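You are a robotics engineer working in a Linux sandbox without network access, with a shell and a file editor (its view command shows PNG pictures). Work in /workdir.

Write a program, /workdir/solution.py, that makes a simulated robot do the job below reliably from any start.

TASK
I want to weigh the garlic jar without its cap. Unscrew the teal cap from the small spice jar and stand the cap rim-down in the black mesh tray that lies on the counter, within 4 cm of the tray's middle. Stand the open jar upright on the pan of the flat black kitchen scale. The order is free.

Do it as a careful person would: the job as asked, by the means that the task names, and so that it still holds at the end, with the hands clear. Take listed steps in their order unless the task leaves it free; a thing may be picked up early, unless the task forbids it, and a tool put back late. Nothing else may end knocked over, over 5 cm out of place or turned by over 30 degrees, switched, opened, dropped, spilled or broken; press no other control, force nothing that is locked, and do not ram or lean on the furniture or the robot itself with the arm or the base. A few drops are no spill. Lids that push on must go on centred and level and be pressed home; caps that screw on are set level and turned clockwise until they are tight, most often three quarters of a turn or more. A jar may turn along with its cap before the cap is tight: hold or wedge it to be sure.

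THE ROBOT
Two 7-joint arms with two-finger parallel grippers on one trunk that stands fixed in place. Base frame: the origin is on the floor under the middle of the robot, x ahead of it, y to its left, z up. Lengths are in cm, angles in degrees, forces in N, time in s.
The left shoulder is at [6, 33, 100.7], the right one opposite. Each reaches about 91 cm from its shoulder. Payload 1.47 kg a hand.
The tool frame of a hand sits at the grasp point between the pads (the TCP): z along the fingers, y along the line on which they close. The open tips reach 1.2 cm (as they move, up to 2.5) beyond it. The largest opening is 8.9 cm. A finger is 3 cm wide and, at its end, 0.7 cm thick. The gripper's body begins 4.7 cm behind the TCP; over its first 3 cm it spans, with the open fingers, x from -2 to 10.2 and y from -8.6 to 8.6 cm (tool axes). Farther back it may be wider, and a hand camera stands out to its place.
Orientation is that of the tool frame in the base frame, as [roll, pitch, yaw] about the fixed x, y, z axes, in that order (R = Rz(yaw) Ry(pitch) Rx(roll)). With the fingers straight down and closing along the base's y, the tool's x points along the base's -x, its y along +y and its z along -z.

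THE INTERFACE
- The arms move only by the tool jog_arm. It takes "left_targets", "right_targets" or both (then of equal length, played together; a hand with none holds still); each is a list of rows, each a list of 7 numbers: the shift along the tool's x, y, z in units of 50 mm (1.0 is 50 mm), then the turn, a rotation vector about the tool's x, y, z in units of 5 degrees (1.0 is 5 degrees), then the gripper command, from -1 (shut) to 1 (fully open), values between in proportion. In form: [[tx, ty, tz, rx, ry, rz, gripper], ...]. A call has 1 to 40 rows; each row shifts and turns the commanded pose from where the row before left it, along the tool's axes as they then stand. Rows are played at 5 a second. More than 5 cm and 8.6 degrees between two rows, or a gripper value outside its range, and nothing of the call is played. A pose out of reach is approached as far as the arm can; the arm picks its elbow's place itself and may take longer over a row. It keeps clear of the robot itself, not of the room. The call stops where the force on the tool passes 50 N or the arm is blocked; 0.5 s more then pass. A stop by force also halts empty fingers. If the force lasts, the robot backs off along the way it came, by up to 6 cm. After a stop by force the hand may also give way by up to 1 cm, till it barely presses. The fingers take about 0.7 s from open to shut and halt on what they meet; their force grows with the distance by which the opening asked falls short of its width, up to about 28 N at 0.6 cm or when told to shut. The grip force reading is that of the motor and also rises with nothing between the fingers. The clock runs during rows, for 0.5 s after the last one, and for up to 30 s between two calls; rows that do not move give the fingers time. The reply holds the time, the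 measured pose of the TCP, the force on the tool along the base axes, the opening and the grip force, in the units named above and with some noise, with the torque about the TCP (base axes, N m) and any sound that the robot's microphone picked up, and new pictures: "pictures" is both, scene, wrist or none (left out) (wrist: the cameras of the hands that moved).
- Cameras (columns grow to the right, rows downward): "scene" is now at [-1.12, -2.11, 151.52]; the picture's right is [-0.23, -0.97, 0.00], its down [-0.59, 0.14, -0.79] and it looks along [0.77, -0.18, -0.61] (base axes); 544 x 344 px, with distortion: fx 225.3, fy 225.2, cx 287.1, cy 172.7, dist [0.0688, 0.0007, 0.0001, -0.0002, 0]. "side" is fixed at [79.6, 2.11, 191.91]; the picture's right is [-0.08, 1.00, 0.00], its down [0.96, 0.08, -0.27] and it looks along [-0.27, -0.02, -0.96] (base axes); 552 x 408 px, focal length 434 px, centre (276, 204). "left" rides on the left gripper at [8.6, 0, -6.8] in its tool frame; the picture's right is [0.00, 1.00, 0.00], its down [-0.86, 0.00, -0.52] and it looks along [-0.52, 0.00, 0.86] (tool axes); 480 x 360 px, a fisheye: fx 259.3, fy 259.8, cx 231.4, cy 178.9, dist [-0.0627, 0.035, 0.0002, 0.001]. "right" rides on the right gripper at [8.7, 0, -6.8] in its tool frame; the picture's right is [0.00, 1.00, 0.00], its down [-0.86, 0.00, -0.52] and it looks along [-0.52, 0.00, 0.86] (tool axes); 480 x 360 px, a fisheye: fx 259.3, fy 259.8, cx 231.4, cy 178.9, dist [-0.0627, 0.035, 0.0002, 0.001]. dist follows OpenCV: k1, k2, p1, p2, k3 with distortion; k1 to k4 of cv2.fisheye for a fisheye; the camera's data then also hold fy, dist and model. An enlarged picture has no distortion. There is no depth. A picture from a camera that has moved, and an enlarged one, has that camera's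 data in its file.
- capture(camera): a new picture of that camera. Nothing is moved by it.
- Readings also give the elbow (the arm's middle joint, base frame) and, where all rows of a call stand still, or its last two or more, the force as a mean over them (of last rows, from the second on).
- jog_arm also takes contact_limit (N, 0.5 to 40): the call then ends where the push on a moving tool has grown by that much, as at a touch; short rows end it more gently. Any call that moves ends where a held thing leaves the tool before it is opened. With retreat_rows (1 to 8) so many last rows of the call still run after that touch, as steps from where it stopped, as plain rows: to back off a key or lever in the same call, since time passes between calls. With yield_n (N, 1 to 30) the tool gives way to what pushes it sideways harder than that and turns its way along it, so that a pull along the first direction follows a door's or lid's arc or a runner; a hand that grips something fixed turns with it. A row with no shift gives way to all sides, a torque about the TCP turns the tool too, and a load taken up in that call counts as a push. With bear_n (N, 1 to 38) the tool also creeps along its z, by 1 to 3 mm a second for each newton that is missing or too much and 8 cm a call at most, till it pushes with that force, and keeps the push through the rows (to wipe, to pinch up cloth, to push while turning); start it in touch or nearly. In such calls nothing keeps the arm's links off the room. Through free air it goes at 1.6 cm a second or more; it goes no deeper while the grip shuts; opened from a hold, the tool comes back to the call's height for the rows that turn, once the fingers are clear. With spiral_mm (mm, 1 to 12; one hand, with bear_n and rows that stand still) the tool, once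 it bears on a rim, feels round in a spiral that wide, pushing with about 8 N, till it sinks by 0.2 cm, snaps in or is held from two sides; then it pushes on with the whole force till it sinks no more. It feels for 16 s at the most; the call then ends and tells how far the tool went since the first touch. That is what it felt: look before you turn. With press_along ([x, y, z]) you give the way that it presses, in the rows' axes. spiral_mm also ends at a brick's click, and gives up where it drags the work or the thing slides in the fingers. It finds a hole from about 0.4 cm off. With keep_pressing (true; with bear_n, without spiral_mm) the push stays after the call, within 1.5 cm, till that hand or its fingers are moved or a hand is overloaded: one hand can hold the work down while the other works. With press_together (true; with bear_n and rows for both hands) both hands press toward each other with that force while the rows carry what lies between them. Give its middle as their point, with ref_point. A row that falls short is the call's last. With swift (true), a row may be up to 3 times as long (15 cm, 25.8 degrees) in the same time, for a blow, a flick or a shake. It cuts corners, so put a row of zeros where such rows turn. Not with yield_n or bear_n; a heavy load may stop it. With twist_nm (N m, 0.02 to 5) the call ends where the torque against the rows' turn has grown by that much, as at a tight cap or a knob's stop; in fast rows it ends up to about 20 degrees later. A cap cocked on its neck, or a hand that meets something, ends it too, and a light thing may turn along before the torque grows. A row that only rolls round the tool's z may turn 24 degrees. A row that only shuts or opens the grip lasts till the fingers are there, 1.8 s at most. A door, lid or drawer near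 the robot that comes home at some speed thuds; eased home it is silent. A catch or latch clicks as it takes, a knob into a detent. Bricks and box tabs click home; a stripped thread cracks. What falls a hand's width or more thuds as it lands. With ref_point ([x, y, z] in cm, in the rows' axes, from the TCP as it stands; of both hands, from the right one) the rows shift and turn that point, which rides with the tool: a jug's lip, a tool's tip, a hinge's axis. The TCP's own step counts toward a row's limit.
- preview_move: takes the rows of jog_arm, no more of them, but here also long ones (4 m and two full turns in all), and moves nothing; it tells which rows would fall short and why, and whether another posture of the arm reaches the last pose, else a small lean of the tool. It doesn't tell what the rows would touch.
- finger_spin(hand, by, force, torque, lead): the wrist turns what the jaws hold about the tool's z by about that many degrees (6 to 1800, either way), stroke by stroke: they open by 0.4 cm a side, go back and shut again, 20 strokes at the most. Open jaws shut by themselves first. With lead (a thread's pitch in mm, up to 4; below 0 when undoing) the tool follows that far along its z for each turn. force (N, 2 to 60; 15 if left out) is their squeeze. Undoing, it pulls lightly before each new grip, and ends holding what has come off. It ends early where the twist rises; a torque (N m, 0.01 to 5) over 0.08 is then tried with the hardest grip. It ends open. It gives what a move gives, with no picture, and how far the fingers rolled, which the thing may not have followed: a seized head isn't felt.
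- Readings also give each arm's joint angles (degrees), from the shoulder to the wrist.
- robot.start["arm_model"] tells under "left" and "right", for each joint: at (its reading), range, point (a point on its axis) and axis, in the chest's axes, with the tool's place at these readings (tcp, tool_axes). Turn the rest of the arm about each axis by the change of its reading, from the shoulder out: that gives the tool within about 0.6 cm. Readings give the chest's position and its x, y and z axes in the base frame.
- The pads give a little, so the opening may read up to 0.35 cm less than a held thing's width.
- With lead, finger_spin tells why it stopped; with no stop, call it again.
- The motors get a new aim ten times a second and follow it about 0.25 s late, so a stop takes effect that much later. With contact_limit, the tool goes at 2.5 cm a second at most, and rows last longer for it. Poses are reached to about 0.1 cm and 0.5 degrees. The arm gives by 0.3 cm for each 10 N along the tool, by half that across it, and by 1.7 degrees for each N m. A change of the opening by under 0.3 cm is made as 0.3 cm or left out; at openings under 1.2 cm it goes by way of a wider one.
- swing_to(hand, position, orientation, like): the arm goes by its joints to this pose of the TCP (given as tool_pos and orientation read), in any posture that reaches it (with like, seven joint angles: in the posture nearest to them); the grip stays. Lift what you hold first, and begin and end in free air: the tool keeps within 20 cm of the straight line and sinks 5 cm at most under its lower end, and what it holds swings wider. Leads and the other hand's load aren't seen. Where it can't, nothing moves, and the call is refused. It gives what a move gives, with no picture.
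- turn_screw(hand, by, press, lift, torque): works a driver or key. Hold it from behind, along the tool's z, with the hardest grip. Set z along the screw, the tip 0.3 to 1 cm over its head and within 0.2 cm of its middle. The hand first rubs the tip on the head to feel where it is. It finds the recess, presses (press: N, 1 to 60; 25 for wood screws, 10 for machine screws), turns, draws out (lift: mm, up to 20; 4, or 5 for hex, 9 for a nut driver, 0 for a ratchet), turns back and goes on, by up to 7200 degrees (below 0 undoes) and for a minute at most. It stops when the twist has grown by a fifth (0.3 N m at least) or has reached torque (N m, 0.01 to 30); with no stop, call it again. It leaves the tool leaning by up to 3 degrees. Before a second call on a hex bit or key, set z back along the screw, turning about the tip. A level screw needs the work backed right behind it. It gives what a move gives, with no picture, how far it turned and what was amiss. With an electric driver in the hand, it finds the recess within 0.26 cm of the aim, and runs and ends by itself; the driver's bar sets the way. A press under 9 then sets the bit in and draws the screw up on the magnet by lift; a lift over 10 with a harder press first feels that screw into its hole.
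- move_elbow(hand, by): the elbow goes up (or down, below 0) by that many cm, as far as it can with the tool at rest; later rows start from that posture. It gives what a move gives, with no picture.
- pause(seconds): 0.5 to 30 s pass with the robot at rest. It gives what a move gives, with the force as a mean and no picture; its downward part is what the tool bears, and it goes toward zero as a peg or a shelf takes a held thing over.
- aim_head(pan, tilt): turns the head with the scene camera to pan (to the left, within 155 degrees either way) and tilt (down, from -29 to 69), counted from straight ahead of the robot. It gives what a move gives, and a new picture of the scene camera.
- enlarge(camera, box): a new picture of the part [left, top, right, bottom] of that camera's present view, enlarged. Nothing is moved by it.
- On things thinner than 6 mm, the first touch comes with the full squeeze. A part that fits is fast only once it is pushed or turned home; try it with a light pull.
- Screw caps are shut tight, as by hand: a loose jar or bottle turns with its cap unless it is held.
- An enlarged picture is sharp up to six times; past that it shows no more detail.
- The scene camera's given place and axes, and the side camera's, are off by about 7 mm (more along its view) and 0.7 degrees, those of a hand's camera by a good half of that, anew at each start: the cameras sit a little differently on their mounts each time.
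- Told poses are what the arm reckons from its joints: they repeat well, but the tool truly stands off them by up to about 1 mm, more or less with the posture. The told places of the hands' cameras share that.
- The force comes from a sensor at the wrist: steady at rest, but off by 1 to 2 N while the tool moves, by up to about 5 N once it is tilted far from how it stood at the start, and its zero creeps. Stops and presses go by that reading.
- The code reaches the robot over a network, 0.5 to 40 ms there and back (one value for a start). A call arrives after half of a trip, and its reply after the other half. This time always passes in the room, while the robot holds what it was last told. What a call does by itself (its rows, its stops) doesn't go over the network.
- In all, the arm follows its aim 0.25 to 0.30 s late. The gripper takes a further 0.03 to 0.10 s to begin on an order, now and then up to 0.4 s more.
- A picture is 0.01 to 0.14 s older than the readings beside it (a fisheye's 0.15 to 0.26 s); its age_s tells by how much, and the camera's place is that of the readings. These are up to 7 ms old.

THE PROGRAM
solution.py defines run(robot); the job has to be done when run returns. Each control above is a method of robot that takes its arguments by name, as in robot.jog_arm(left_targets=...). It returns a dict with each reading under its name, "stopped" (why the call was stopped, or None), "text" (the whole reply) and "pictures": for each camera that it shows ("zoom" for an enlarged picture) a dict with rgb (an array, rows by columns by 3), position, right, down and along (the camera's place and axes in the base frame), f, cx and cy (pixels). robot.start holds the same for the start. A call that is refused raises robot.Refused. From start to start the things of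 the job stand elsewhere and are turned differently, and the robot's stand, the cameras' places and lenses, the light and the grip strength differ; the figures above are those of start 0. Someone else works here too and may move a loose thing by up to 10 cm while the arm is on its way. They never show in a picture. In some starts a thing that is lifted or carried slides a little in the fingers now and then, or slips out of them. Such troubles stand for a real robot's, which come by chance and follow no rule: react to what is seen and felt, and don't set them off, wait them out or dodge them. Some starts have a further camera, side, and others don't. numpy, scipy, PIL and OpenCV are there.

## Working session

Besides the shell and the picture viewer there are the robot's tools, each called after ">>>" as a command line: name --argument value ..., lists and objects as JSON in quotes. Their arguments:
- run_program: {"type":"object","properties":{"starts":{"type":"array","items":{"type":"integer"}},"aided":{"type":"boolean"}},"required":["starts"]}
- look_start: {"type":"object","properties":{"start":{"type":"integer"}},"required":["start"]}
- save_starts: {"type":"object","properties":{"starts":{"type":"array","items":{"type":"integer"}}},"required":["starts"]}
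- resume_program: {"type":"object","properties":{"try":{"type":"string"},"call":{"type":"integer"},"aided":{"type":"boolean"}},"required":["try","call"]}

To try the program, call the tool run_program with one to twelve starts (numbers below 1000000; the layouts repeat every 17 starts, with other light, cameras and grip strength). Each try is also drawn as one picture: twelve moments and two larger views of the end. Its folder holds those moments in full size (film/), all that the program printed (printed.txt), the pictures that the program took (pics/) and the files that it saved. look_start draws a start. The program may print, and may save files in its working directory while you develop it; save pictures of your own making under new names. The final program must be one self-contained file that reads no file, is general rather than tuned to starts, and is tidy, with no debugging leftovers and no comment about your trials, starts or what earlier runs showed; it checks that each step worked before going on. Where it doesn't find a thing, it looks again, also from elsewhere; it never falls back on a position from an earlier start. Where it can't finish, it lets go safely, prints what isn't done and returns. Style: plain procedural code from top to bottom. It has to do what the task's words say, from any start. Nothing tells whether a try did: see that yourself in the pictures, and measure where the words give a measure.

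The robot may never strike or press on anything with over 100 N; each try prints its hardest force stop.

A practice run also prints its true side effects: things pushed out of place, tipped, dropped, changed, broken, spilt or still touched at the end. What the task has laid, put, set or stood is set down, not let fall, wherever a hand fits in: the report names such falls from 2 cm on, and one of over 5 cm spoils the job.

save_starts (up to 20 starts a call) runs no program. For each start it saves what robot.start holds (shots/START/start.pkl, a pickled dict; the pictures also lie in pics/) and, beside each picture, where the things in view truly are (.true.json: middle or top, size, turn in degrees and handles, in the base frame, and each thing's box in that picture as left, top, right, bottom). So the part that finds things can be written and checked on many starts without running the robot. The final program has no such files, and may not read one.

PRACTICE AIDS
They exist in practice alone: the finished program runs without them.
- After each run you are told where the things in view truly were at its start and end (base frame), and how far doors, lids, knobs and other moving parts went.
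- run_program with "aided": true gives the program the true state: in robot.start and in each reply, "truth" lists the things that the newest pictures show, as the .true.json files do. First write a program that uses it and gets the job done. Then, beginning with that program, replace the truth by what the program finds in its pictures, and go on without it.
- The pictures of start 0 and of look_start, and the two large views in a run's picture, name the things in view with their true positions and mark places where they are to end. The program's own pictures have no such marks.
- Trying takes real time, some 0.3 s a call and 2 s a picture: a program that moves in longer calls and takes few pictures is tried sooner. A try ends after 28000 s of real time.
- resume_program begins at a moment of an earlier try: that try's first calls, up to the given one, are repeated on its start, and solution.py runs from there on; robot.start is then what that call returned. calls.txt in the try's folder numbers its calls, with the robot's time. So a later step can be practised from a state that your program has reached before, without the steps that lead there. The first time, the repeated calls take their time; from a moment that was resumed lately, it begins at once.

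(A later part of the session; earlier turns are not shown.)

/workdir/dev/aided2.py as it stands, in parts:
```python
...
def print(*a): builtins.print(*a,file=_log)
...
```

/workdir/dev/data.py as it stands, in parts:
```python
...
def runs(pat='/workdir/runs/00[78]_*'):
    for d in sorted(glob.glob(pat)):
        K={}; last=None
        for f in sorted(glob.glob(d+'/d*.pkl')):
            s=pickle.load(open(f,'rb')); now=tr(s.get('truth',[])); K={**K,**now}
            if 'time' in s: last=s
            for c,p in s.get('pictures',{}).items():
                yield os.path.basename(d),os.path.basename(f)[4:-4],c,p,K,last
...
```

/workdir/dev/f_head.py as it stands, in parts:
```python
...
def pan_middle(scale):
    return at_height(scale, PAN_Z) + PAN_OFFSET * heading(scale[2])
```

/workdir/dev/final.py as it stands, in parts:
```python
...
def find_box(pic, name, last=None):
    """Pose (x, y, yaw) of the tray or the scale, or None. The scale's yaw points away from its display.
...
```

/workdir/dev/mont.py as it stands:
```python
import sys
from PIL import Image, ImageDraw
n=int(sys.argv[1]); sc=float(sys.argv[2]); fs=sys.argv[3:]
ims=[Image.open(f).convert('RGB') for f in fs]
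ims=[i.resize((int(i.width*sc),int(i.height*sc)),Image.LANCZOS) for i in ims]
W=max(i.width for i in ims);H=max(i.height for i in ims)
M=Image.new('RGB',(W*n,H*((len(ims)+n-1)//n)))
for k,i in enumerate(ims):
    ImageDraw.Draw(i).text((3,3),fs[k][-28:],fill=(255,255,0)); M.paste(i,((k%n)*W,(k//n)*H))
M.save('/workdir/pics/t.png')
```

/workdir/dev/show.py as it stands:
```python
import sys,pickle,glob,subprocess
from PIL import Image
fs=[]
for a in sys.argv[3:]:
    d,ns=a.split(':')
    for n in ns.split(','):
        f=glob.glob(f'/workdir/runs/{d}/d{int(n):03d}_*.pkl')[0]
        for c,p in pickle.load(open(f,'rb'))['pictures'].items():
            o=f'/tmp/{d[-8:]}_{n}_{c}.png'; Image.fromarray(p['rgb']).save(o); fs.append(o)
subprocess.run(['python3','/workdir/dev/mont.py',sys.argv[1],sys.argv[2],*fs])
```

>>> run_program --starts '[101,102,103,104,105,106,107,108,109,110,111,112]'

```text
start 101: the program ran to its end; ended at 191 s after 104 calls; force stops 0; side effects: none; picture: runs/011_start101/film.png
truly, at the start (base frame, cm): spice jar middle [58.3, 26.9, 96.0], turned 76.0 degrees; lid middle [58.3, 26.9, 100.4], turned 76.0 degrees; bottom drying tray top [60.0, -28.0, 91.5], turned -90.0 degrees; kitchen scale pan top [80.8, 5.0, 92.8], turned -90.0 degrees; bottom drying tray middle [60.0, -28.3, 91.6], turned -90.0 degrees; kitchen scale tare button middle [70.4, -0.5, 92.9], slid to -0.0 (shut 0.0, open 0.2)
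truly, at the end (base frame, cm): spice jar middle [80.3, 2.4, 97.8], turned 63.0 degrees; lid middle [59.9, -29.3, 92.4], turned -31.0 degrees; bottom drying tray top [60.0, -28.0, 91.5], turned -90.0 degrees; kitchen scale pan top [80.8, 5.0, 92.8], turned -90.0 degrees; kitchen scale middle [79.0, 5.0, 91.9], turned -90.0 degrees; kitchen scale tare button middle [70.4, -0.5, 92.9], slid to -0.0 (shut 0.0, open 0.2); grey hose plug middle [79.6, 19.9, 91.6], turned 61.0 degrees; bottom drying tray middle [60.0, -28.3, 91.6], turned -90.0 degrees; sealer lid middle [102.5, 12.0, 96.3], turned to -0.0 degrees (shut 0.0, open 100.0); clear hose middle [94.0, 31.5, 96.6]; lid lifter middle [74.9, -53.3, 91.9], turned 25.0 degrees; orange hose plug middle [103.5, 26.1, 98.9], turned -90.0 degrees; jar sealer adapter middle [88.0, -18.0, 93.6], turned -90.0 degrees; screw band middle [83.5, 42.2, 91.9], turned -90.0 degrees; vacuum sealer middle [106.2, 11.9, 94.4], turned -90.0 degrees; flat jar lid middle [83.5, 42.2, 91.2], turned 70.0 degrees
truly, parts that move: kitchen scale tare button slides from 0 (shut) to 2 (open) mm: -0 at the start, -0 to -0 on the way, -0 at the end; top right unit drawer slides from 0 (shut) to 475 (open) mm: 0 at the start, 0 to 0 on the way, 0 at the end; second right unit drawer slides from 0 (shut) to 475 (open) mm: 0 at the start, 0 to 0 on the way, 0 at the end; dial turns from 0 (shut) to 355 (open) degrees: 0 at the start, 0 to 0 on the way, 0 at the end; sealer lock lever turns from 0 (shut) to 75 (open) degrees: 0 at the start, 0 to 0 on the way, 0 at the end; sealer lid turns from 0 (shut) to 100 (open) degrees: -0 at the start, -0 to -0 on the way, -0 at the end; seal button slides from 0 (shut) to 2 (open) mm: -0 at the start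, -0 to -0 on the way, -0 at the end; vacuum button slides from 0 (shut) to 2 (open) mm: -0 at the start, -0 to -0 on the way, -0 at the end
Done: the cap stands in the tray and the open jar on the scale.

start 102: the program ran to its end; ended at 180 s after 101 calls; force stops 0; side effects: none; picture: runs/011_start102/film.png
truly, at the start (base frame, cm): spice jar middle [49.7, 26.5, 96.0], turned 47.0 degrees; lid middle [49.7, 26.5, 100.4], turned 47.0 degrees; bottom drying tray top [60.0, -18.0, 91.5], turned -90.0 degrees; kitchen scale pan top [80.8, 15.0, 92.8], turned -90.0 degrees; bottom drying tray middle [60.0, -18.3, 91.6], turned -90.0 degrees; kitchen scale tare button middle [70.4, 9.5, 92.9], slid to -0.0 (shut 0.0, open 0.2)
truly, at the end (base frame, cm): spice jar middle [80.5, 15.9, 97.8], turned 55.0 degrees; lid middle [59.7, -16.8, 92.4], turned -41.0 degrees; bottom drying tray top [60.0, -18.0, 91.5], turned -90.0 degrees; kitchen scale pan top [80.8, 15.0, 92.8], turned -90.0 degrees; kitchen scale middle [79.0, 15.0, 91.9], turned -90.0 degrees; grey hose plug middle [79.6, 29.9, 91.6], turned 61.0 degrees; kitchen scale tare button middle [70.4, 9.5, 92.9], slid to -0.0 (shut 0.0, open 0.2); bottom drying tray middle [60.0, -18.3, 91.6], turned -90.0 degrees; clear hose middle [94.0, 41.5, 96.6]; sealer lid middle [102.5, 22.0, 96.3], turned to -0.0 degrees (shut 0.0, open 100.0); lid lifter middle [74.9, -43.3, 91.9], turned 25.0 degrees; orange hose plug middle [103.5, 36.1, 98.9], turned -90.0 degrees; screw band middle [83.6, 52.2, 91.9], turned -90.0 degrees; flat jar lid middle [83.6, 52.2, 91.2], turned 70.0 degrees; jar sealer adapter middle [88.0, -8.0, 93.6], turned -90.0 degrees; empty pint jar middle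 [74.0, -55.0, 97.1], turned -80.0 degrees
truly, parts that move: kitchen scale tare button slides from 0 (shut) to 2 (open) mm: -0 at the start, -0 to -0 on the way, -0 at the end; top right unit drawer slides from 0 (shut) to 475 (open) mm: 0 at the start, 0 to 0 on the way, 0 at the end; second right unit drawer slides from 0 (shut) to 475 (open) mm: 0 at the start, 0 to 0 on the way, 0 at the end; sealer lock lever turns from 0 (shut) to 75 (open) degrees: 0 at the start, 0 to 0 on the way, 0 at the end; sealer lid turns from 0 (shut) to 100 (open) degrees: -0 at the start, -0 to -0 on the way, -0 at the end; vacuum button slides from 0 (shut) to 2 (open) mm: -0 at the start, -0 to -0 on the way, -0 at the end; seal button slides from 0 (shut) to 2 (open) mm: -0 at the start, -0 to -0 on the way, -0 at the end
Done: the cap stands in the tray and the open jar on the scale.

start 103: the program ran to its end; ended at 171 s after 91 calls; force stops 0; side effects: none; picture: runs/011_start103/film.png
truly, at the start (base frame, cm): spice jar middle [62.2, 24.7, 96.0], turned -27.0 degrees; lid middle [62.2, 24.7, 100.4], turned -27.0 degrees; bottom drying tray top [60.0, -18.0, 91.5], turned -90.0 degrees; kitchen scale pan top [80.8, 15.0, 92.8], turned -90.0 degrees; bottom drying tray middle [60.0, -18.3, 91.6], turned -90.0 degrees
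truly, at the end (base frame, cm): spice jar middle [49.5, -8.7, 96.5], turned -55.0 degrees; lid middle [60.3, -18.3, 92.4], turned -124.0 degrees; bottom drying tray top [60.0, -18.0, 91.5], turned -90.0 degrees; kitchen scale pan top [80.8, 15.0, 92.8], turned -90.0 degrees; bottom drying tray middle [60.0, -18.3, 91.6], turned -90.0 degrees; lid lifter middle [74.9, -43.3, 91.9], turned 25.0 degrees; kitchen scale tare button middle [70.4, 9.5, 92.9], slid to -0.0 (shut 0.0, open 0.2); empty pint jar middle [74.0, -55.0, 97.1], turned -80.0 degrees; empty quart jar middle [88.5, -45.0, 99.6], turned -110.0 degrees; top right unit drawer middle [60.7, -40.5, 78.1], slid to 0.0 (shut 0.0, open 47.5); kitchen scale middle [79.0, 15.0, 91.9], turned -90.0 degrees; jar sealer adapter middle [88.0, -8.0, 93.6], turned -90.0 degrees
truly, parts that move: kitchen scale tare button slides from 0 (shut) to 2 (open) mm: -0 at the start, -0 to -0 on the way, -0 at the end; sealer lid turns from 0 (shut) to 100 (open) degrees: -0 at the start, -0 to -0 on the way, -0 at the end; top right unit drawer slides from 0 (shut) to 475 (open) mm: 0 at the start, 0 to 0 on the way, 0 at the end; second right unit drawer slides from 0 (shut) to 475 (open) mm: 0 at the start, 0 to 0 on the way, 0 at the end
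Stopped: the scale was not found. Not done: stand the open jar on the scale; see that the cap stands in the tray's middle.

start 104: the program ran to its end; ended at 174 s after 95 calls; force stops 0; side effects: none; picture: runs/011_start104/film.png
truly, at the start (base frame, cm): spice jar middle [46.6, 21.9, 96.0], turned -86.0 degrees; lid middle [46.6, 21.9, 100.4], turned -86.0 degrees; bottom drying tray top [60.0, -18.0, 91.5], turned -90.0 degrees; kitchen scale pan top [80.8, 15.0, 92.8], turned -90.0 degrees; bottom drying tray middle [60.0, -18.3, 91.6], turned -90.0 degrees
truly, at the end (base frame, cm): spice jar middle [80.4, 15.5, 97.8], turned -75.0 degrees; lid middle [59.4, -17.9, 92.4], turned -167.0 degrees; bottom drying tray top [60.0, -18.0, 91.5], turned -90.0 degrees; kitchen scale pan top [80.8, 15.0, 92.8], turned -90.0 degrees; kitchen scale middle [79.0, 15.0, 91.9], turned -90.0 degrees; kitchen scale tare button middle [70.4, 9.5, 92.9], slid to -0.0 (shut 0.0, open 0.2); grey hose plug middle [79.6, 29.9, 91.6], turned 61.0 degrees; bottom drying tray middle [60.0, -18.3, 91.6], turned -90.0 degrees; clear hose middle [94.0, 41.5, 96.6]; sealer lid middle [102.5, 22.0, 96.3], turned to -0.0 degrees (shut 0.0, open 100.0); lid lifter middle [74.9, -43.3, 91.9], turned 25.0 degrees; orange hose plug middle [103.5, 36.1, 98.9], turned -90.0 degrees; screw band middle [83.6, 52.2, 91.9], turned -90.0 degrees; flat jar lid middle [83.6, 52.2, 91.2], turned 70.0 degrees; jar sealer adapter middle [88.0, -8.0, 93.6], turned -90.0 degrees; empty pint jar middle [74.0, -55.0, 97.1], turned -80.0 degrees
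truly, parts that move: kitchen scale tare button slides from 0 (shut) to 2 (open) mm: -0 at the start, -0 to -0 on the way, -0 at the end; top right unit drawer slides from 0 (shut) to 475 (open) mm: 0 at the start, 0 to 0 on the way, 0 at the end; second right unit drawer slides from 0 (shut) to 475 (open) mm: 0 at the start, 0 to 0 on the way, 0 at the end; sealer lock lever turns from 0 (shut) to 75 (open) degrees: 0 at the start, 0 to 0 on the way, 0 at the end; sealer lid turns from 0 (shut) to 100 (open) degrees: -0 at the start, -0 to -0 on the way, -0 at the end; vacuum button slides from 0 (shut) to 2 (open) mm: -0 at the start, -0 to -0 on the way, -0 at the end; seal button slides from 0 (shut) to 2 (open) mm: -0 at the start, -0 to -0 on the way, -0 at the end
Done: the cap stands in the tray and the open jar on the scale.

start 105: the program ran to its end; ended at 211 s after 118 calls; force stops 0; side effects: none; picture: runs/011_start105/film.png
truly, at the start (base frame, cm): spice jar middle [64.4, 28.9, 96.0], turned -124.0 degrees; lid middle [64.4, 28.9, 100.4], turned -124.0 degrees; bottom drying tray top [60.0, -23.0, 91.5], turned -90.0 degrees; kitchen scale pan top [80.8, 10.0, 92.8], turned -90.0 degrees
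truly, at the end (base frame, cm): spice jar middle [80.8, 9.3, 97.8], turned -148.0 degrees; lid middle [58.9, -24.9, 92.4], turned 113.0 degrees; bottom drying tray top [60.0, -23.0, 91.5], turned -90.0 degrees; kitchen scale pan top [80.8, 10.0, 92.8], turned -90.0 degrees; kitchen scale middle [79.0, 10.0, 91.9], turned -90.0 degrees; kitchen scale tare button middle [70.4, 4.5, 92.9], slid to -0.0 (shut 0.0, open 0.2); grey hose plug middle [79.6, 24.9, 91.6], turned 61.0 degrees; bottom drying tray middle [60.0, -23.3, 91.6], turned -90.0 degrees; clear hose middle [94.0, 36.5, 96.6]; sealer lid middle [102.5, 17.0, 96.3], turned to -0.0 degrees (shut 0.0, open 100.0); orange hose plug middle [103.5, 31.1, 98.9], turned -90.0 degrees; lid lifter middle [74.9, -48.3, 91.9], turned 25.0 degrees; screw band middle [83.6, 47.2, 91.9], turned -90.0 degrees; flat jar lid middle [83.6, 47.2, 91.2], turned 70.0 degrees; jar sealer adapter middle [88.0, -13.0, 93.6], turned -90.0 degrees; empty pint jar middle [74.0, -60.0, 97.1], turned -80.0 degrees
truly, parts that move: kitchen scale tare button slides from 0 (shut) to 2 (open) mm: -0 at the start, -0 to -0 on the way, -0 at the end; sealer lid turns from 0 (shut) to 100 (open) degrees: -0 at the start, -0 to -0 on the way, -0 at the end; top right unit drawer slides from 0 (shut) to 475 (open) mm: 0 at the start, 0 to 0 on the way, 0 at the end; second right unit drawer slides from 0 (shut) to 475 (open) mm: 0 at the start, 0 to 0 on the way, 0 at the end; dial turns from 0 (shut) to 355 (open) degrees: 0 at the start, 0 to 0 on the way, 0 at the end; sealer lock lever turns from 0 (shut) to 75 (open) degrees: 0 at the start, 0 to 0 on the way, 0 at the end; seal button slides from 0 (shut) to 2 (open) mm: -0 at the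 start, -0 to -0 on the way, -0 at the end; vacuum button slides from 0 (shut) to 2 (open) mm: -0 at the start, -0 to -0 on the way, -0 at the end
Done: the cap stands in the tray and the open jar on the scale.

start 106: the program ran to its end; ended at 180 s after 97 calls; force stops 0; side effects: none; picture: runs/011_start106/film.png
truly, at the start (base frame, cm): spice jar middle [50.8, 35.4, 96.0], turned 22.0 degrees; lid middle [50.8, 35.4, 100.4], turned 22.0 degrees; bottom drying tray top [60.0, -18.0, 91.5], turned -90.0 degrees; kitchen scale pan top [80.8, 15.0, 92.8], turned -90.0 degrees; bottom drying tray middle [60.0, -18.3, 91.6], turned -90.0 degrees; kitchen scale tare button middle [70.4, 9.5, 92.9], slid to -0.0 (shut 0.0, open 0.2)
truly, at the end (base frame, cm): spice jar middle [50.6, -7.2, 96.5], turned -32.0 degrees; lid middle [59.1, -18.4, 92.4], turned -88.0 degrees; bottom drying tray top [60.0, -18.0, 91.5], turned -90.0 degrees; kitchen scale pan top [80.8, 15.0, 92.8], turned -90.0 degrees; bottom drying tray middle [60.0, -18.3, 91.6], turned -90.0 degrees; kitchen scale tare button middle [70.4, 9.5, 92.9], slid to -0.0 (shut 0.0, open 0.2); lid lifter middle [74.9, -43.3, 91.9], turned 25.0 degrees; empty pint jar middle [74.0, -55.0, 97.1], turned -80.0 degrees; empty quart jar middle [88.5, -45.0, 99.6], turned -110.0 degrees; top right unit drawer middle [60.7, -40.5, 78.1], slid to 0.0 (shut 0.0, open 47.5); kitchen scale middle [79.0, 15.0, 91.9], turned -90.0 degrees
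truly, parts that move: kitchen scale tare button slides from 0 (shut) to 2 (open) mm: -0 at the start, -0 to -0 on the way, -0 at the end; top right unit drawer slides from 0 (shut) to 475 (open) mm: 0 at the start, 0 to 0 on the way, 0 at the end; second right unit drawer slides from 0 (shut) to 475 (open) mm: 0 at the start, 0 to 0 on the way, 0 at the end
Stopped: the scale was not found. Not done: stand the open jar on the scale; see that the cap stands in the tray's middle.

start 107: the program ran to its end; ended at 182 s after 101 calls; force stops 0; side effects: none; picture: runs/011_start107/film.png
truly, at the start (base frame, cm): spice jar middle [48.9, 29.3, 96.0], turned 125.0 degrees; lid middle [48.9, 29.3, 100.4], turned 125.0 degrees; bottom drying tray top [60.0, -18.0, 91.5], turned -90.0 degrees; kitchen scale pan top [80.8, 15.0, 92.8], turned -90.0 degrees; bottom drying tray middle [60.0, -18.3, 91.6], turned -90.0 degrees
truly, at the end (base frame, cm): spice jar middle [81.5, 15.0, 97.8], turned 127.0 degrees; lid middle [60.3, -17.9, 92.4], turned 32.0 degrees; bottom drying tray top [60.0, -18.0, 91.5], turned -90.0 degrees; kitchen scale pan top [80.8, 15.0, 92.8], turned -90.0 degrees; kitchen scale middle [79.0, 15.0, 91.9], turned -90.0 degrees; kitchen scale tare button middle [70.4, 9.5, 92.9], slid to -0.0 (shut 0.0, open 0.2); grey hose plug middle [79.6, 29.9, 91.6], turned 61.0 degrees; bottom drying tray middle [60.0, -18.3, 91.6], turned -90.0 degrees; clear hose middle [94.0, 41.5, 96.6]; sealer lid middle [102.5, 22.0, 96.3], turned to -0.0 degrees (shut 0.0, open 100.0); lid lifter middle [74.9, -43.3, 91.9], turned 25.0 degrees; orange hose plug middle [103.5, 36.1, 98.9], turned -90.0 degrees; screw band middle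 [83.6, 52.2, 91.9], turned -90.0 degrees; jar sealer adapter middle [88.0, -8.0, 93.6], turned -90.0 degrees; flat jar lid middle [83.6, 52.2, 91.2], turned 70.0 degrees; vacuum sealer middle [106.2, 21.9, 94.4], turned -90.0 degrees
truly, parts that move: kitchen scale tare button slides from 0 (shut) to 2 (open) mm: -0 at the start, -0 to -0 on the way, -0 at the end; top right unit drawer slides from 0 (shut) to 475 (open) mm: 0 at the start, 0 to 0 on the way, 0 at the end; second right unit drawer slides from 0 (shut) to 475 (open) mm: 0 at the start, 0 to 0 on the way, 0 at the end; sealer lock lever turns from 0 (shut) to 75 (open) degrees: 0 at the start, 0 to 0 on the way, 0 at the end; sealer lid turns from 0 (shut) to 100 (open) degrees: -0 at the start, -0 to -0 on the way, -0 at the end; vacuum button slides from 0 (shut) to 2 (open) mm: -0 at the start, -0 to -0 on the way, -0 at the end; seal button slides from 0 (shut) to 2 (open) mm: -0 at the start, -0 to -0 on the way, -0 at the end
Done: the cap stands in the tray and the open jar on the scale.

start 108: the program ran to its end; ended at 177 s after 99 calls; force stops 0; side effects: none; picture: runs/011_start108/film.png
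truly, at the start (base frame, cm): spice jar middle [40.9, 19.4, 96.0], turned -12.0 degrees; lid middle [40.9, 19.4, 100.4], turned -12.0 degrees; bottom drying tray top [60.0, -23.0, 91.5], turned -90.0 degrees; kitchen scale pan top [80.8, 10.0, 92.8], turned -90.0 degrees; bottom drying tray middle [60.0, -23.3, 91.6], turned -90.0 degrees; kitchen scale tare button middle [70.4, 4.5, 92.9], slid to -0.0 (shut 0.0, open 0.2)
truly, at the end (base frame, cm): spice jar middle [80.7, 9.9, 97.8], turned 13.0 degrees; lid middle [59.0, -22.1, 92.4], turned -81.0 degrees; bottom drying tray top [60.0, -23.0, 91.5], turned -90.0 degrees; kitchen scale pan top [80.8, 10.0, 92.8], turned -90.0 degrees; kitchen scale middle [79.0, 10.0, 91.9], turned -90.0 degrees; grey hose plug middle [79.6, 24.9, 91.6], turned 61.0 degrees; kitchen scale tare button middle [70.4, 4.5, 92.9], slid to -0.0 (shut 0.0, open 0.2); bottom drying tray middle [60.0, -23.3, 91.6], turned -90.0 degrees; clear hose middle [94.0, 36.5, 96.6]; sealer lid middle [102.5, 17.0, 96.3], turned to -0.0 degrees (shut 0.0, open 100.0); orange hose plug middle [103.5, 31.1, 98.9], turned -90.0 degrees; screw band middle [83.6, 47.2, 91.9], turned -90.0 degrees; lid lifter middle [74.9, -48.3, 91.9], turned 25.0 degrees; flat jar lid middle [83.6, 47.2, 91.2], turned 70.0 degrees; jar sealer adapter middle [88.0, -13.0, 93.6], turned -90.0 degrees; vacuum sealer middle [106.2, 16.9, 94.4], turned -90.0 degrees
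truly, parts that move: kitchen scale tare button slides from 0 (shut) to 2 (open) mm: -0 at the start, -0 to -0 on the way, -0 at the end; top right unit drawer slides from 0 (shut) to 475 (open) mm: 0 at the start, 0 to 0 on the way, 0 at the end; second right unit drawer slides from 0 (shut) to 475 (open) mm: 0 at the start, 0 to 0 on the way, 0 at the end; sealer lock lever turns from 0 (shut) to 75 (open) degrees: 0 at the start, 0 to 0 on the way, 0 at the end; sealer lid turns from 0 (shut) to 100 (open) degrees: -0 at the start, -0 to -0 on the way, -0 at the end; vacuum button slides from 0 (shut) to 2 (open) mm: -0 at the start, -0 to -0 on the way, -0 at the end; seal button slides from 0 (shut) to 2 (open) mm: -0 at the start, -0 to -0 on the way, -0 at the end
Done: the cap stands in the tray and the open jar on the scale.

start 109: the program ran to its end; ended at 255 s after 149 calls; force stops 0; side effects: none; picture: runs/011_start109/film.png
truly, at the start (base frame, cm): spice jar middle [50.0, 31.8, 96.0], turned 53.0 degrees; lid middle [50.0, 31.8, 100.4], turned 53.0 degrees; bottom drying tray top [51.3, -22.2, 91.5], turned -94.0 degrees; kitchen scale pan top [75.8, 10.0, 92.8], turned -90.0 degrees; bottom drying tray middle [51.3, -22.5, 91.6], turned -94.0 degrees; kitchen scale tare button middle [65.4, 4.5, 92.9], slid to -0.0 (shut 0.0, open 0.2)
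truly, at the end (base frame, cm): spice jar middle [46.6, -8.6, 96.5], turned 29.0 degrees; lid middle [51.3, -22.6, 92.4], turned -52.0 degrees; bottom drying tray top [51.3, -22.2, 91.5], turned -94.0 degrees; kitchen scale pan top [75.8, 10.0, 92.8], turned -90.0 degrees; bottom drying tray middle [51.3, -22.5, 91.6], turned -94.0 degrees; kitchen scale tare button middle [65.4, 4.5, 92.9], slid to -0.0 (shut 0.0, open 0.2); lid lifter middle [69.9, -48.3, 91.9], turned 25.0 degrees; kitchen scale middle [74.0, 10.0, 91.9], turned -90.0 degrees; empty pint jar middle [69.0, -60.0, 97.1], turned -80.0 degrees; top right unit drawer middle [55.7, -45.5, 78.1], slid to 0.0 (shut 0.0, open 47.5); jar sealer adapter middle [83.0, -13.0, 93.6], turned -90.0 degrees
truly, parts that move: kitchen scale tare button slides from 0 (shut) to 2 (open) mm: -0 at the start, -0 to -0 on the way, -0 at the end; top right unit drawer slides from 0 (shut) to 475 (open) mm: 0 at the start, 0 to 0 on the way, 0 at the end; second right unit drawer slides from 0 (shut) to 475 (open) mm: 0 at the start, 0 to 0 on the way, 0 at the end
Stopped: the jar could not be gripped. Not done: stand the open jar on the scale; see that the cap stands in the tray's middle.

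start 110: the program ran to its end; ended at 190 s after 107 calls; force stops 0; side effects: none; picture: runs/011_start110/film.png
truly, at the start (base frame, cm): spice jar middle [44.1, 20.0, 96.0], turned -148.0 degrees; lid middle [44.1, 20.0, 100.4], turned -148.0 degrees; bottom drying tray top [55.0, -33.0, 91.5], turned -90.0 degrees; kitchen scale pan top [75.8, 0.0, 92.8], turned -90.0 degrees; kitchen scale tare button middle [65.4, -5.5, 92.9], slid to -0.0 (shut 0.0, open 0.2); bottom drying tray middle [55.0, -33.3, 91.6], turned -90.0 degrees; kitchen scale middle [74.0, 0.0, 91.9], turned -90.0 degrees
truly, at the end (base frame, cm): spice jar middle [76.6, 1.2, 97.8], turned -124.0 degrees; lid middle [54.5, -32.9, 92.4], turned 127.0 degrees; bottom drying tray top [55.0, -33.0, 91.5], turned -90.0 degrees; kitchen scale pan top [75.8, 0.0, 92.8], turned -90.0 degrees; grey hose plug middle [74.6, 14.9, 91.6], turned 61.0 degrees; kitchen scale middle [74.0, 0.0, 91.9], turned -90.0 degrees; kitchen scale tare button middle [65.4, -5.5, 92.9], slid to -0.0 (shut 0.0, open 0.2); bottom drying tray middle [55.0, -33.3, 91.6], turned -90.0 degrees; clear hose middle [89.0, 26.5, 96.6]; sealer lid middle [97.5, 7.1, 96.3], turned to -0.0 degrees (shut 0.0, open 100.0); orange hose plug middle [98.5, 21.1, 98.9], turned -90.0 degrees; screw band middle [78.5, 37.2, 91.9], turned -90.0 degrees; flat jar lid middle [78.5, 37.2, 91.2], turned 70.0 degrees; lid lifter middle [70.0, -58.3, 91.9], turned 25.0 degrees; vacuum sealer middle [101.2, 6.9, 94.4], turned -90.0 degrees; jar sealer adapter middle [83.0, -23.0, 93.6], turned -90.0 degrees
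truly, parts that move: kitchen scale tare button slides from 0 (shut) to 2 (open) mm: -0 at the start, -0 to -0 on the way, -0 at the end; top right unit drawer slides from 0 (shut) to 475 (open) mm: 0 at the start, 0 to 0 on the way, 0 at the end; second right unit drawer slides from 0 (shut) to 475 (open) mm: 0 at the start, 0 to 0 on the way, 0 at the end; sealer lock lever turns from 0 (shut) to 75 (open) degrees: 0 at the start, 0 to 0 on the way, 0 at the end; sealer lid turns from 0 (shut) to 100 (open) degrees: -0 at the start, -0 to -0 on the way, -0 at the end; vacuum button slides from 0 (shut) to 2 (open) mm: -0 at the start, -0 to -0 on the way, -0 at the end; seal button slides from 0 (shut) to 2 (open) mm: -0 at the start, -0 to -0 on the way, -0 at the end
Done: the cap stands in the tray and the open jar on the scale.

start 111: the program ran to its end; ended at 172 s after 95 calls; force stops 0; side effects: none; picture: runs/011_start111/film.png
truly, at the start (base frame, cm): spice jar middle [36.7, 12.8, 96.0], turned 158.0 degrees; lid middle [36.7, 12.8, 100.4], turned 158.0 degrees; bottom drying tray top [55.0, -18.0, 91.5], turned -90.0 degrees; kitchen scale pan top [75.8, 15.0, 92.8], turned -90.0 degrees; bottom drying tray middle [55.0, -18.3, 91.6], turned -90.0 degrees; kitchen scale tare button middle [65.4, 9.5, 92.9], slid to -0.0 (shut 0.0, open 0.2)
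truly, at the end (base frame, cm): spice jar middle [76.1, 15.2, 97.8], turned -163.0 degrees; lid middle [54.9, -16.9, 92.4], turned 95.0 degrees; bottom drying tray top [55.0, -18.0, 91.5], turned -90.0 degrees; kitchen scale pan top [75.8, 15.0, 92.8], turned -90.0 degrees; kitchen scale middle [74.0, 15.0, 91.9], turned -90.0 degrees; kitchen scale tare button middle [65.4, 9.5, 92.9], slid to -0.0 (shut 0.0, open 0.2); grey hose plug middle [74.6, 29.9, 91.6], turned 61.0 degrees; bottom drying tray middle [55.0, -18.3, 91.6], turned -90.0 degrees; clear hose middle [89.0, 41.5, 96.6]; sealer lid middle [97.5, 22.1, 96.3], turned to -0.0 degrees (shut 0.0, open 100.0); orange hose plug middle [98.5, 36.1, 98.9], turned -90.0 degrees; lid lifter middle [70.0, -43.3, 91.9], turned 25.0 degrees; screw band middle [78.5, 52.2, 91.9], turned -90.0 degrees; flat jar lid middle [78.5, 52.2, 91.2], turned 70.0 degrees; jar sealer adapter middle [83.0, -8.0, 93.6], turned -90.0 degrees; vacuum sealer middle [101.2, 21.9, 94.4], turned -90.0 degrees
truly, parts that move: kitchen scale tare button slides from 0 (shut) to 2 (open) mm: -0 at the start, -0 to -0 on the way, -0 at the end; top right unit drawer slides from 0 (shut) to 475 (open) mm: 0 at the start, 0 to 0 on the way, 0 at the end; second right unit drawer slides from 0 (shut) to 475 (open) mm: 0 at the start, 0 to 0 on the way, 0 at the end; sealer lock lever turns from 0 (shut) to 75 (open) degrees: 0 at the start, 0 to 0 on the way, 0 at the end; sealer lid turns from 0 (shut) to 100 (open) degrees: -0 at the start, -0 to -0 on the way, -0 at the end; vacuum button slides from 0 (shut) to 2 (open) mm: -0 at the start, -0 to -0 on the way, -0 at the end; seal button slides from 0 (shut) to 2 (open) mm: -0 at the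 start, -0 to -0 on the way, -0 at the end; stop button slides from 0 (shut) to 2 (open) mm: -0 at the start, -0 to -0 on the way, -0 at the end
Done: the cap stands in the tray and the open jar on the scale.

start 112: the program ran to its end; ended at 178 s after 98 calls; force stops 0; side effects: none; picture: runs/011_start112/film.png
truly, at the start (base frame, cm): spice jar middle [43.8, 24.9, 96.0], turned 96.0 degrees; lid middle [43.8, 24.9, 100.4], turned 96.0 degrees; bottom drying tray top [60.0, -23.0, 91.5], turned -90.0 degrees; kitchen scale pan top [80.8, 10.0, 92.8], turned -90.0 degrees
truly, at the end (base frame, cm): spice jar middle [81.3, 8.6, 97.8], turned 113.0 degrees; lid middle [60.4, -23.3, 92.4], turned 17.0 degrees; bottom drying tray top [60.0, -23.0, 91.5], turned -90.0 degrees; kitchen scale pan top [80.8, 10.0, 92.8], turned -90.0 degrees; kitchen scale middle [79.0, 10.0, 91.9], turned -90.0 degrees; kitchen scale tare button middle [70.4, 4.5, 92.9], slid to -0.0 (shut 0.0, open 0.2); grey hose plug middle [79.6, 24.9, 91.6], turned 61.0 degrees; bottom drying tray middle [60.0, -23.3, 91.6], turned -90.0 degrees; clear hose middle [94.0, 36.5, 96.6]; sealer lid middle [102.5, 17.0, 96.3], turned to -0.0 degrees (shut 0.0, open 100.0); orange hose plug middle [103.5, 31.1, 98.9], turned -90.0 degrees; lid lifter middle [74.9, -48.3, 91.9], turned 25.0 degrees; jar sealer adapter middle [88.0, -13.0, 93.6], turned -90.0 degrees; screw band middle [83.6, 47.2, 91.9], turned -90.0 degrees; flat jar lid middle [83.6, 47.2, 91.2], turned 70.0 degrees; vacuum sealer middle [106.2, 16.9, 94.4], turned -90.0 degrees
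truly, parts that move: kitchen scale tare button slides from 0 (shut) to 2 (open) mm: -0 at the start, -0 to -0 on the way, -0 at the end; top right unit drawer slides from 0 (shut) to 475 (open) mm: 0 at the start, 0 to 0 on the way, 0 at the end; second right unit drawer slides from 0 (shut) to 475 (open) mm: 0 at the start, 0 to 0 on the way, 0 at the end; sealer lock lever turns from 0 (shut) to 75 (open) degrees: 0 at the start, 0 to 0 on the way, 0 at the end; sealer lid turns from 0 (shut) to 100 (open) degrees: -0 at the start, -0 to -0 on the way, -0 at the end; seal button slides from 0 (shut) to 2 (open) mm: -0 at the start, -0 to -0 on the way, -0 at the end; vacuum button slides from 0 (shut) to 2 (open) mm: -0 at the start, -0 to -0 on the way, -0 at the end
Done: the cap stands in the tray and the open jar on the scale.
```

```bash
cd /workdir; for s in 103 106; do echo == $s; awk '/regrip_jar/{f=1} f' runs/011_start$s/log.txt | cut -c1-135 | tail -32; done
```

```text
== 103
71 140.0 close_on_jar/regrip_jar L [49.3, -7.9, 97.4] w 6.03 F [0.5, 0.3, -1.2] 
72 142.2 set_grip/close_on_jar/regrip_jar L [49.2, -7.9, 97.4] w 4.2 F [0.5, 0.2, -1.1] 
73 mark_height/stand_jar_on_scale capture left
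    find_powder [49.7, -9.0, 98.3] 
74 mark_height/carry_jar capture left
    find_powder [49.7, -9.0, 98.4] 
75 carry_jar/stand_jar_on_scale aim_head 5 48
    find_box scale [79.4, 14.8, 354.0] 
76 145.7 carry_jar/stand_jar_on_scale L [49.3, -7.9, 101.4] w 3.56 F [-1.7, 0.5, 1.6] 
77 147.9 set_grip/raise_left_hand/stand_jar_on_scale L [49.3, -7.9, 101.3] w 8.83 F [0.5, 0.3, -1.4] 
78 149.1 raise_left_hand L [49.3, -7.9, 109.0] w 8.83 F [0.4, 0.1, -1.4] 
79 150.4 stand_jar_on_scale L [45.7, 1.5, 111.0] w 8.83 F [0.5, 0.2, -1.4] 
80 stand_jar_on_scale aim_head 5 48
    find_box scale None 
81 search_box aim_head 5 48
    find_box scale None 0.5s
82 search_box capture left
    find_box scale None 0.6s
83 search_box capture right
    find_box scale None 0.6s
84 search_box aim_head 30 45
    find_box scale None 0.6s
85 search_box aim_head -20 45
    find_box scale None 0.5s
86 search_box aim_head 5 62
    find_box scale None 0.6s
87 search_box aim_head 5 34
    find_box scale None 0.5s
88 164.1 set_grip/let_go R [56.9, -27.7, 118.0] w 6.01 F [0.1, 0.0, 0.3] 
89 165.1 let_go R [56.9, -27.7, 118.0] w 6.01 F [0.1, 0.0, 0.2] 
90 167.7 set_grip/let_go L [45.7, 1.5, 111.0] w 5.96 F [0.5, 0.4, -1.4] 
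91 171.3 let_go L [45.7, 1.5, 118.1] w 5.96 F [0.5, 0.4, -1.4] 
== 106
    find_powder [48.8, -8.6, 98.1] 
78 carry_jar/stand_jar_on_scale aim_head 5 48
    find_box scale [79.1, 14.7, 360.3] 
79 153.0 carry_jar/stand_jar_on_scale L [48.4, -7.5, 101.3] w 4.16 F [-0.7, 0.7, -1.0] 
80 mark_height/carry_jar capture left
    find_powder [48.9, -8.6, 102.1] 
81 carry_jar/stand_jar_on_scale aim_head 5 48
    find_box scale None 
82 155.4 carry_jar/stand_jar_on_scale L [50.2, -6.2, 101.3] w 3.43 F [-1.0, 0.5, 0.4] STOP stopped in row 3 (left hand): the held thing
83 157.5 set_grip/raise_left_hand/stand_jar_on_scale L [50.2, -6.2, 101.3] w 8.89 F [-0.6, 0.6, 0.5] 
84 158.7 raise_left_hand L [50.2, -6.2, 109.0] w 8.89 F [-0.6, 0.7, 0.3] 
85 160.0 stand_jar_on_scale L [46.3, 3.0, 111.0] w 8.89 F [-0.6, 0.6, 0.6] 
86 stand_jar_on_scale aim_head 5 48
    find_box scale None 
87 search_box aim_head 5 48
    find_box scale None 0.6s
88 search_box capture left
    find_box scale None 0.6s
89 search_box capture right
    find_box scale None 0.6s
90 search_box aim_head 30 45
    find_box scale None 0.6s
91 search_box aim_head -20 45
    find_box scale None 0.5s
92 search_box aim_head 5 62
    find_box scale None 0.6s
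93 search_box aim_head 5 34
    find_box scale None 0.6s
94 173.7 set_grip/let_go R [55.8, -27.8, 118.0] w 6.01 F [0.0, 0.0, 0.1] 
95 174.7 let_go R [55.8, -27.8, 118.0] w 6.01 F [0.2, 0.1, 0.1] 
96 176.6 set_grip/let_go L [46.3, 3.0, 111.0] w 6.01 F [-0.7, 0.5, 0.6] 
97 180.2 let_go L [46.3, 3.0, 118.0] w 6.01 F [-0.8, 0.9, 0.4] 
```

```bash
cd /workdir; awk '/set_cap_down/{f=1} f' runs/011_start109/log.txt | cut -c1-125 | sed -n '9,52p'; for s in 101 105; do echo == $s; grep -E "STOP|None|raise_left" runs/011_start$s/log.txt | grep -v find_box | cut -c1-150; done
```

```text
93 open_jar capture left
    find_cap None 
94 171.4 set_grip/regrip_jar/stand_jar_on_scale L [41.7, -10.6, 97.4] w 6.01 F [0.1, 0.2, -0.3] 
95 172.4 close_on_jar/regrip_jar L [41.7, -10.6, 97.4] w 6.01 F [-0.1, 0.2, -0.3] 
96 174.3 set_grip/close_on_jar/regrip_jar L [41.7, -10.6, 97.4] w 4.22 F [-0.1, 0.2, -0.4] 
97 mark_height/stand_jar_on_scale capture left
    find_powder [42.0, -11.8, 98.9] 
98 mark_height/carry_jar capture left
    find_powder [42.0, -11.8, 98.9] 
99 carry_jar/stand_jar_on_scale aim_head 5 48
    find_box scale [73.0, 9.6, 5.4] 
100 177.8 carry_jar/stand_jar_on_scale L [41.7, -10.6, 101.3] w 4.22 F [0.1, 0.5, -1.5] 
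101 mark_height/carry_jar capture left
    find_powder [41.9, -11.8, 102.9] 
102 carry_jar/stand_jar_on_scale aim_head 5 48
    find_box scale [73.2, 9.3, -7.5] 
103 182.4 carry_jar/stand_jar_on_scale L [47.0, -7.3, 101.3] w 3.43 F [0.7, 0.1, 0.8] STOP stopped in row 8 (left hand): the 
104 184.7 set_grip/raise_left_hand/stand_jar_on_scale L [46.9, -7.3, 101.3] w 8.84 F [0.0, 0.2, -0.3] 
105 185.9 raise_left_hand L [47.0, -7.3, 109.0] w 8.84 F [0.1, 0.2, -0.3] 
106 187.3 stand_jar_on_scale L [43.6, 2.1, 110.9] w 8.84 F [0.1, -0.1, 0.0] 
107 stand_jar_on_scale aim_head 5 48
    find_box scale None 
108 search_box aim_head 5 48
    find_box scale None 0.6s
109 search_box capture left
    find_box scale None 0.6s
110 search_box capture right
    find_box scale None 0.6s
111 search_box aim_head 30 45
    find_box scale None 0.6s
112 search_box aim_head -20 45
    find_box scale [76.0, 12.0, 261.9] 0.6s
113 search_jar capture left
    find_powder [49.4, -17.4, 98.9] 
114 197.0 take_jar L [46.6, -7.6, 109.4] w 8.84 F [-0.2, 0.1, -0.2] 
115 take_jar/stand_jar_on_scale capture left
    find_powder [49.9, -18.4, 98.9] 
116 202.7 take_jar/stand_jar_on_scale L [47.1, -8.6, 97.4] w 8.84 F [0.0, 0.2, 0.0] 
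117 take_jar/stand_jar_on_scale capture left
    find_powder [47.1, -8.6, 98.9] 
118 204.6 set_grip/raise_left_hand/take_jar L [47.1, -8.6, 97.4] w 8.84 F [0.0, 0.1, 0.2] 
119 206.0 raise_left_hand L [47.1, -8.6, 109.0] w 8.84 F [0.0, 0.3, 0.0] 
120 207.3 take_jar L [43.8, 1.0, 109.4] w 8.84 F [-0.1, -0.1, -0.1] 
121 take_jar/stand_jar_on_scale capture left
== 101
40 70.8 lower/carry_jar L [49.8, -18.0, 97.5] w 4.21 F [-0.5, -0.3, 0.4] STOP stopped in row 16 (left hand): the force on the tool changed by as much 
71 142.7 lower/set_cap_down R [59.9, -29.2, 94.1] w 3.89 F [0.4, 0.4, 0.6] STOP stopped in row 10 (right hand): the force on the tool changed by as mu
    find_cap None 
97 183.0 lower/carry_jar L [79.9, 2.9, 98.7] w 4.21 F [0.2, -0.6, 0.6] STOP stopped in row 14 (left hand): the force on the tool changed by as much as
98 185.1 set_grip/raise_left_hand/stand_jar_on_scale L [79.9, 2.9, 98.7] w 8.87 F [-0.3, -0.5, 0.3] 
99 186.5 raise_left_hand L [79.8, 2.9, 109.1] w 8.87 F [-0.5, -0.6, 0.2] 
== 105
23 39.9 set_grip/raise_left_hand/stand_jar_in_tray L [63.5, 29.1, 100.8] w 8.88 F [0.2, 1.5, 0.4] 
24 41.3 raise_left_hand L [63.5, 29.1, 109.0] w 8.88 F [0.1, 1.6, 0.4] 
57 93.6 lower/carry_jar L [48.7, -13.6, 97.4] w 4.11 F [0.0, 1.0, 0.1] STOP stopped in row 16 (left hand): the force on the tool changed by as much as
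85 162.3 lower/set_cap_down R [58.8, -24.9, 94.0] w 3.89 F [-0.3, -0.2, 0.6] STOP stopped in row 12 (right hand): the force on the tool changed by as 
    find_cap None 
111 203.7 lower/carry_jar L [80.1, 9.9, 98.7] w 4.11 F [0.6, 1.6, 0.4] STOP stopped in row 13 (left hand): the force on the tool changed by as much as
112 205.9 set_grip/raise_left_hand/stand_jar_on_scale L [80.1, 10.0, 98.7] w 8.88 F [0.3, 1.3, 0.4] 
113 207.4 raise_left_hand L [80.1, 10.0, 109.0] w 8.88 F [0.3, 1.4, 0.6] 
```

```bash
cd /workdir; awk '/^121 /{f=1} f' runs/011_start109/log.txt | grep -E "find_powder|take_jar L" | cut -c1-70 | head -14; cd dev; python3 show.py 3 0.85 011_start103:80,82 011_start109:113,115,117,121
```

```text
    find_powder [49.1, -17.1, 98.9] 
122 209.2 set_grip/raise_left_hand/take_jar L [43.8, 1.0, 109.4] w 8.8
124 211.6 take_jar L [46.3, -7.3, 109.5] w 8.84 F [-0.1, 0.4, -0.1] 
    find_powder [49.9, -19.1, 98.9] 
    find_powder [48.6, -15.6, 98.9] 
128 219.3 set_grip/raise_left_hand/take_jar L [47.2, -9.3, 97.4] w 8.8
130 221.8 take_jar L [48.0, -5.5, 109.3] w 8.84 F [-0.1, 0.4, 0.1] 
    find_powder [50.4, -18.9, 98.9] 
132 223.7 set_grip/raise_left_hand/take_jar L [47.9, -5.5, 109.3] w 8.
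134 226.0 take_jar L [45.6, -9.8, 109.4] w 8.84 F [0.4, 0.1, -0.6] 
    find_powder [49.6, -19.6, 98.9] 
    find_powder [47.4, -16.4, 98.9] 
138 233.7 set_grip/raise_left_hand/take_jar L [45.0, -10.6, 97.4] w 8.
140 236.3 take_jar L [44.7, -6.5, 109.4] w 8.84 F [0.2, 0.3, -0.2] 
```

View /workdir/pics/t.png

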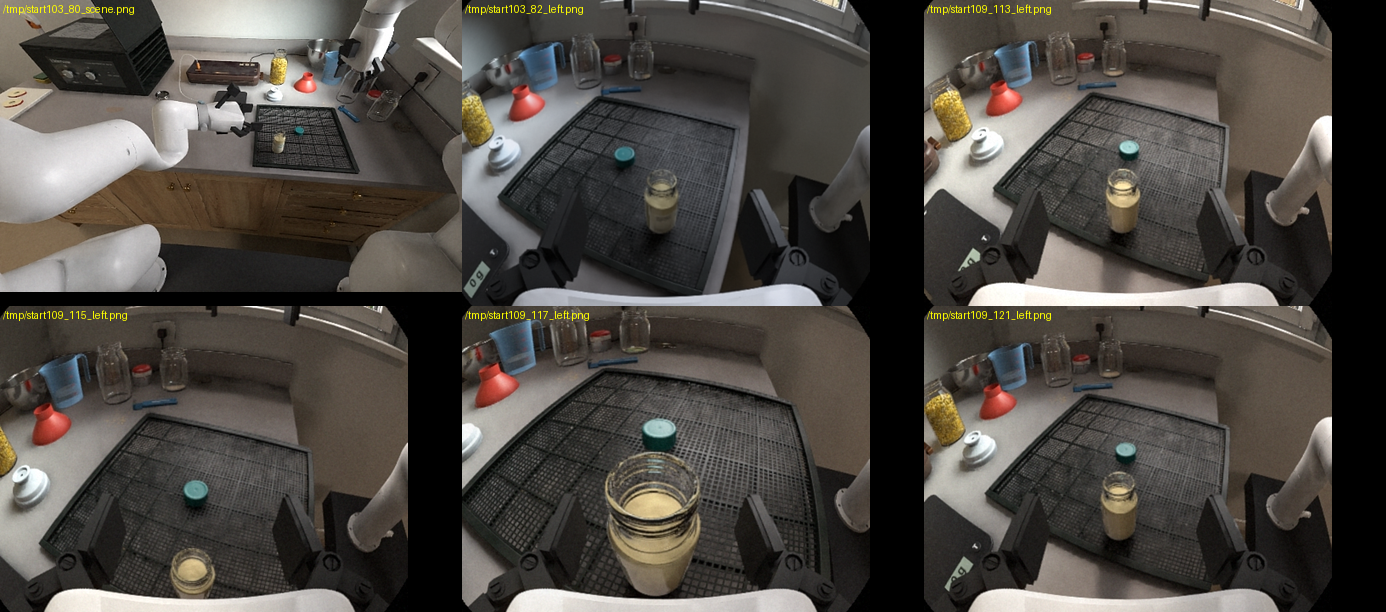

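```bash
cd /workdir; grep -E "find_box scale" runs/011_start101/log.txt | sed 's/    find_box scale//' | tr -d '\n'; echo; grep -A1 measure_head runs/011_start101/log.txt; grep -B3 measure_head runs/011_start101/log.txt | head -3|cut -c1-90; sed -n '/^22 /,/^23 /p' runs/011_start105/log.txt | cut -c1-150; for d in runs/011_*; do grep -A1 "^[0-9]* stand_jar_on_scale aim_head" $d/log.txt | tail -1 | sed 's/    find_box scale//'; done | tr '\n' ' '; cd dev; cat > t_box4.py <<'E'
import numpy as np,glob,pickle,os,data,final
for d,tag,c,p,K,last in data.runs('/workdir/runs/008*'):
    if tag=='survey' and c!='right':
        x=final.find_box(p,'scale'); print(c,None if x is None else np.round(final.pan_middle(x)-K['pan'],1)[:2],end='\n' if c=='left' else ' ')
E
python3 t_box4.py
```

```text
 [81.9, 5.5, 0.3] 0.5s None  None  None  [79.1, 1.2, 26.1]  None  None  [79.6, 4.2, 1.5] 
19 measure_head_error/stand_jar_in_tray aim_head 5 48
    find_cap [60.3, 27.8, 100.5] 
    find_cap [58.8, 26.4, 100.4] 
17 31.4 close_on_jar/take_jar L [57.9, 27.2, 97.0] w 8.87 F [-0.5, -0.4, 0.1] 
18 33.6 set_grip/close_on_jar/take_jar L [57.8, 27.2, 97.0] w 4.21 F [-0.6, -0.4, -0.1] 
22 37.7 carry_jar/stand_jar_in_tray L [63.5, 29.1, 100.7] w 3.89 F [0.0, 1.2, -1.0] 
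23 39.9 set_grip/raise_left_hand/stand_jar_in_tray L [63.5, 29.1, 100.8] w 8.88 F [0.2, 1.5, 0.4] 
 [79.6, 4.2, 1.5]   [78.4, 15.9, -0.0]   None   [78.8, 15.1, -0.9]   [79.3, 9.1, 355.5]   None   [80.0, 15.0, 0.3]   [78.7, 10.1, -1.8]   None   [74.1, -0.1, -0.9]   [74.3, 15.4, 1.8]   [80.1, 10.1, 1.2]  scene None left [-2.3 -0.5]
scene [-1.2  0.3] left [0.3 0.4]
scene [-1.7 -0.2] left [-0.2  0.3]
scene [2.1 0.7] left [-0.1  0.2]
scene [ 0.2 -0.2] left [-0.   0.2]
scene [-1.7  0.5] left [-1.   0.9]
scene [-1.   0.6] left [-0.7 -0.7]
scene [0.8 0.2] left [-0.7  1.2]
```

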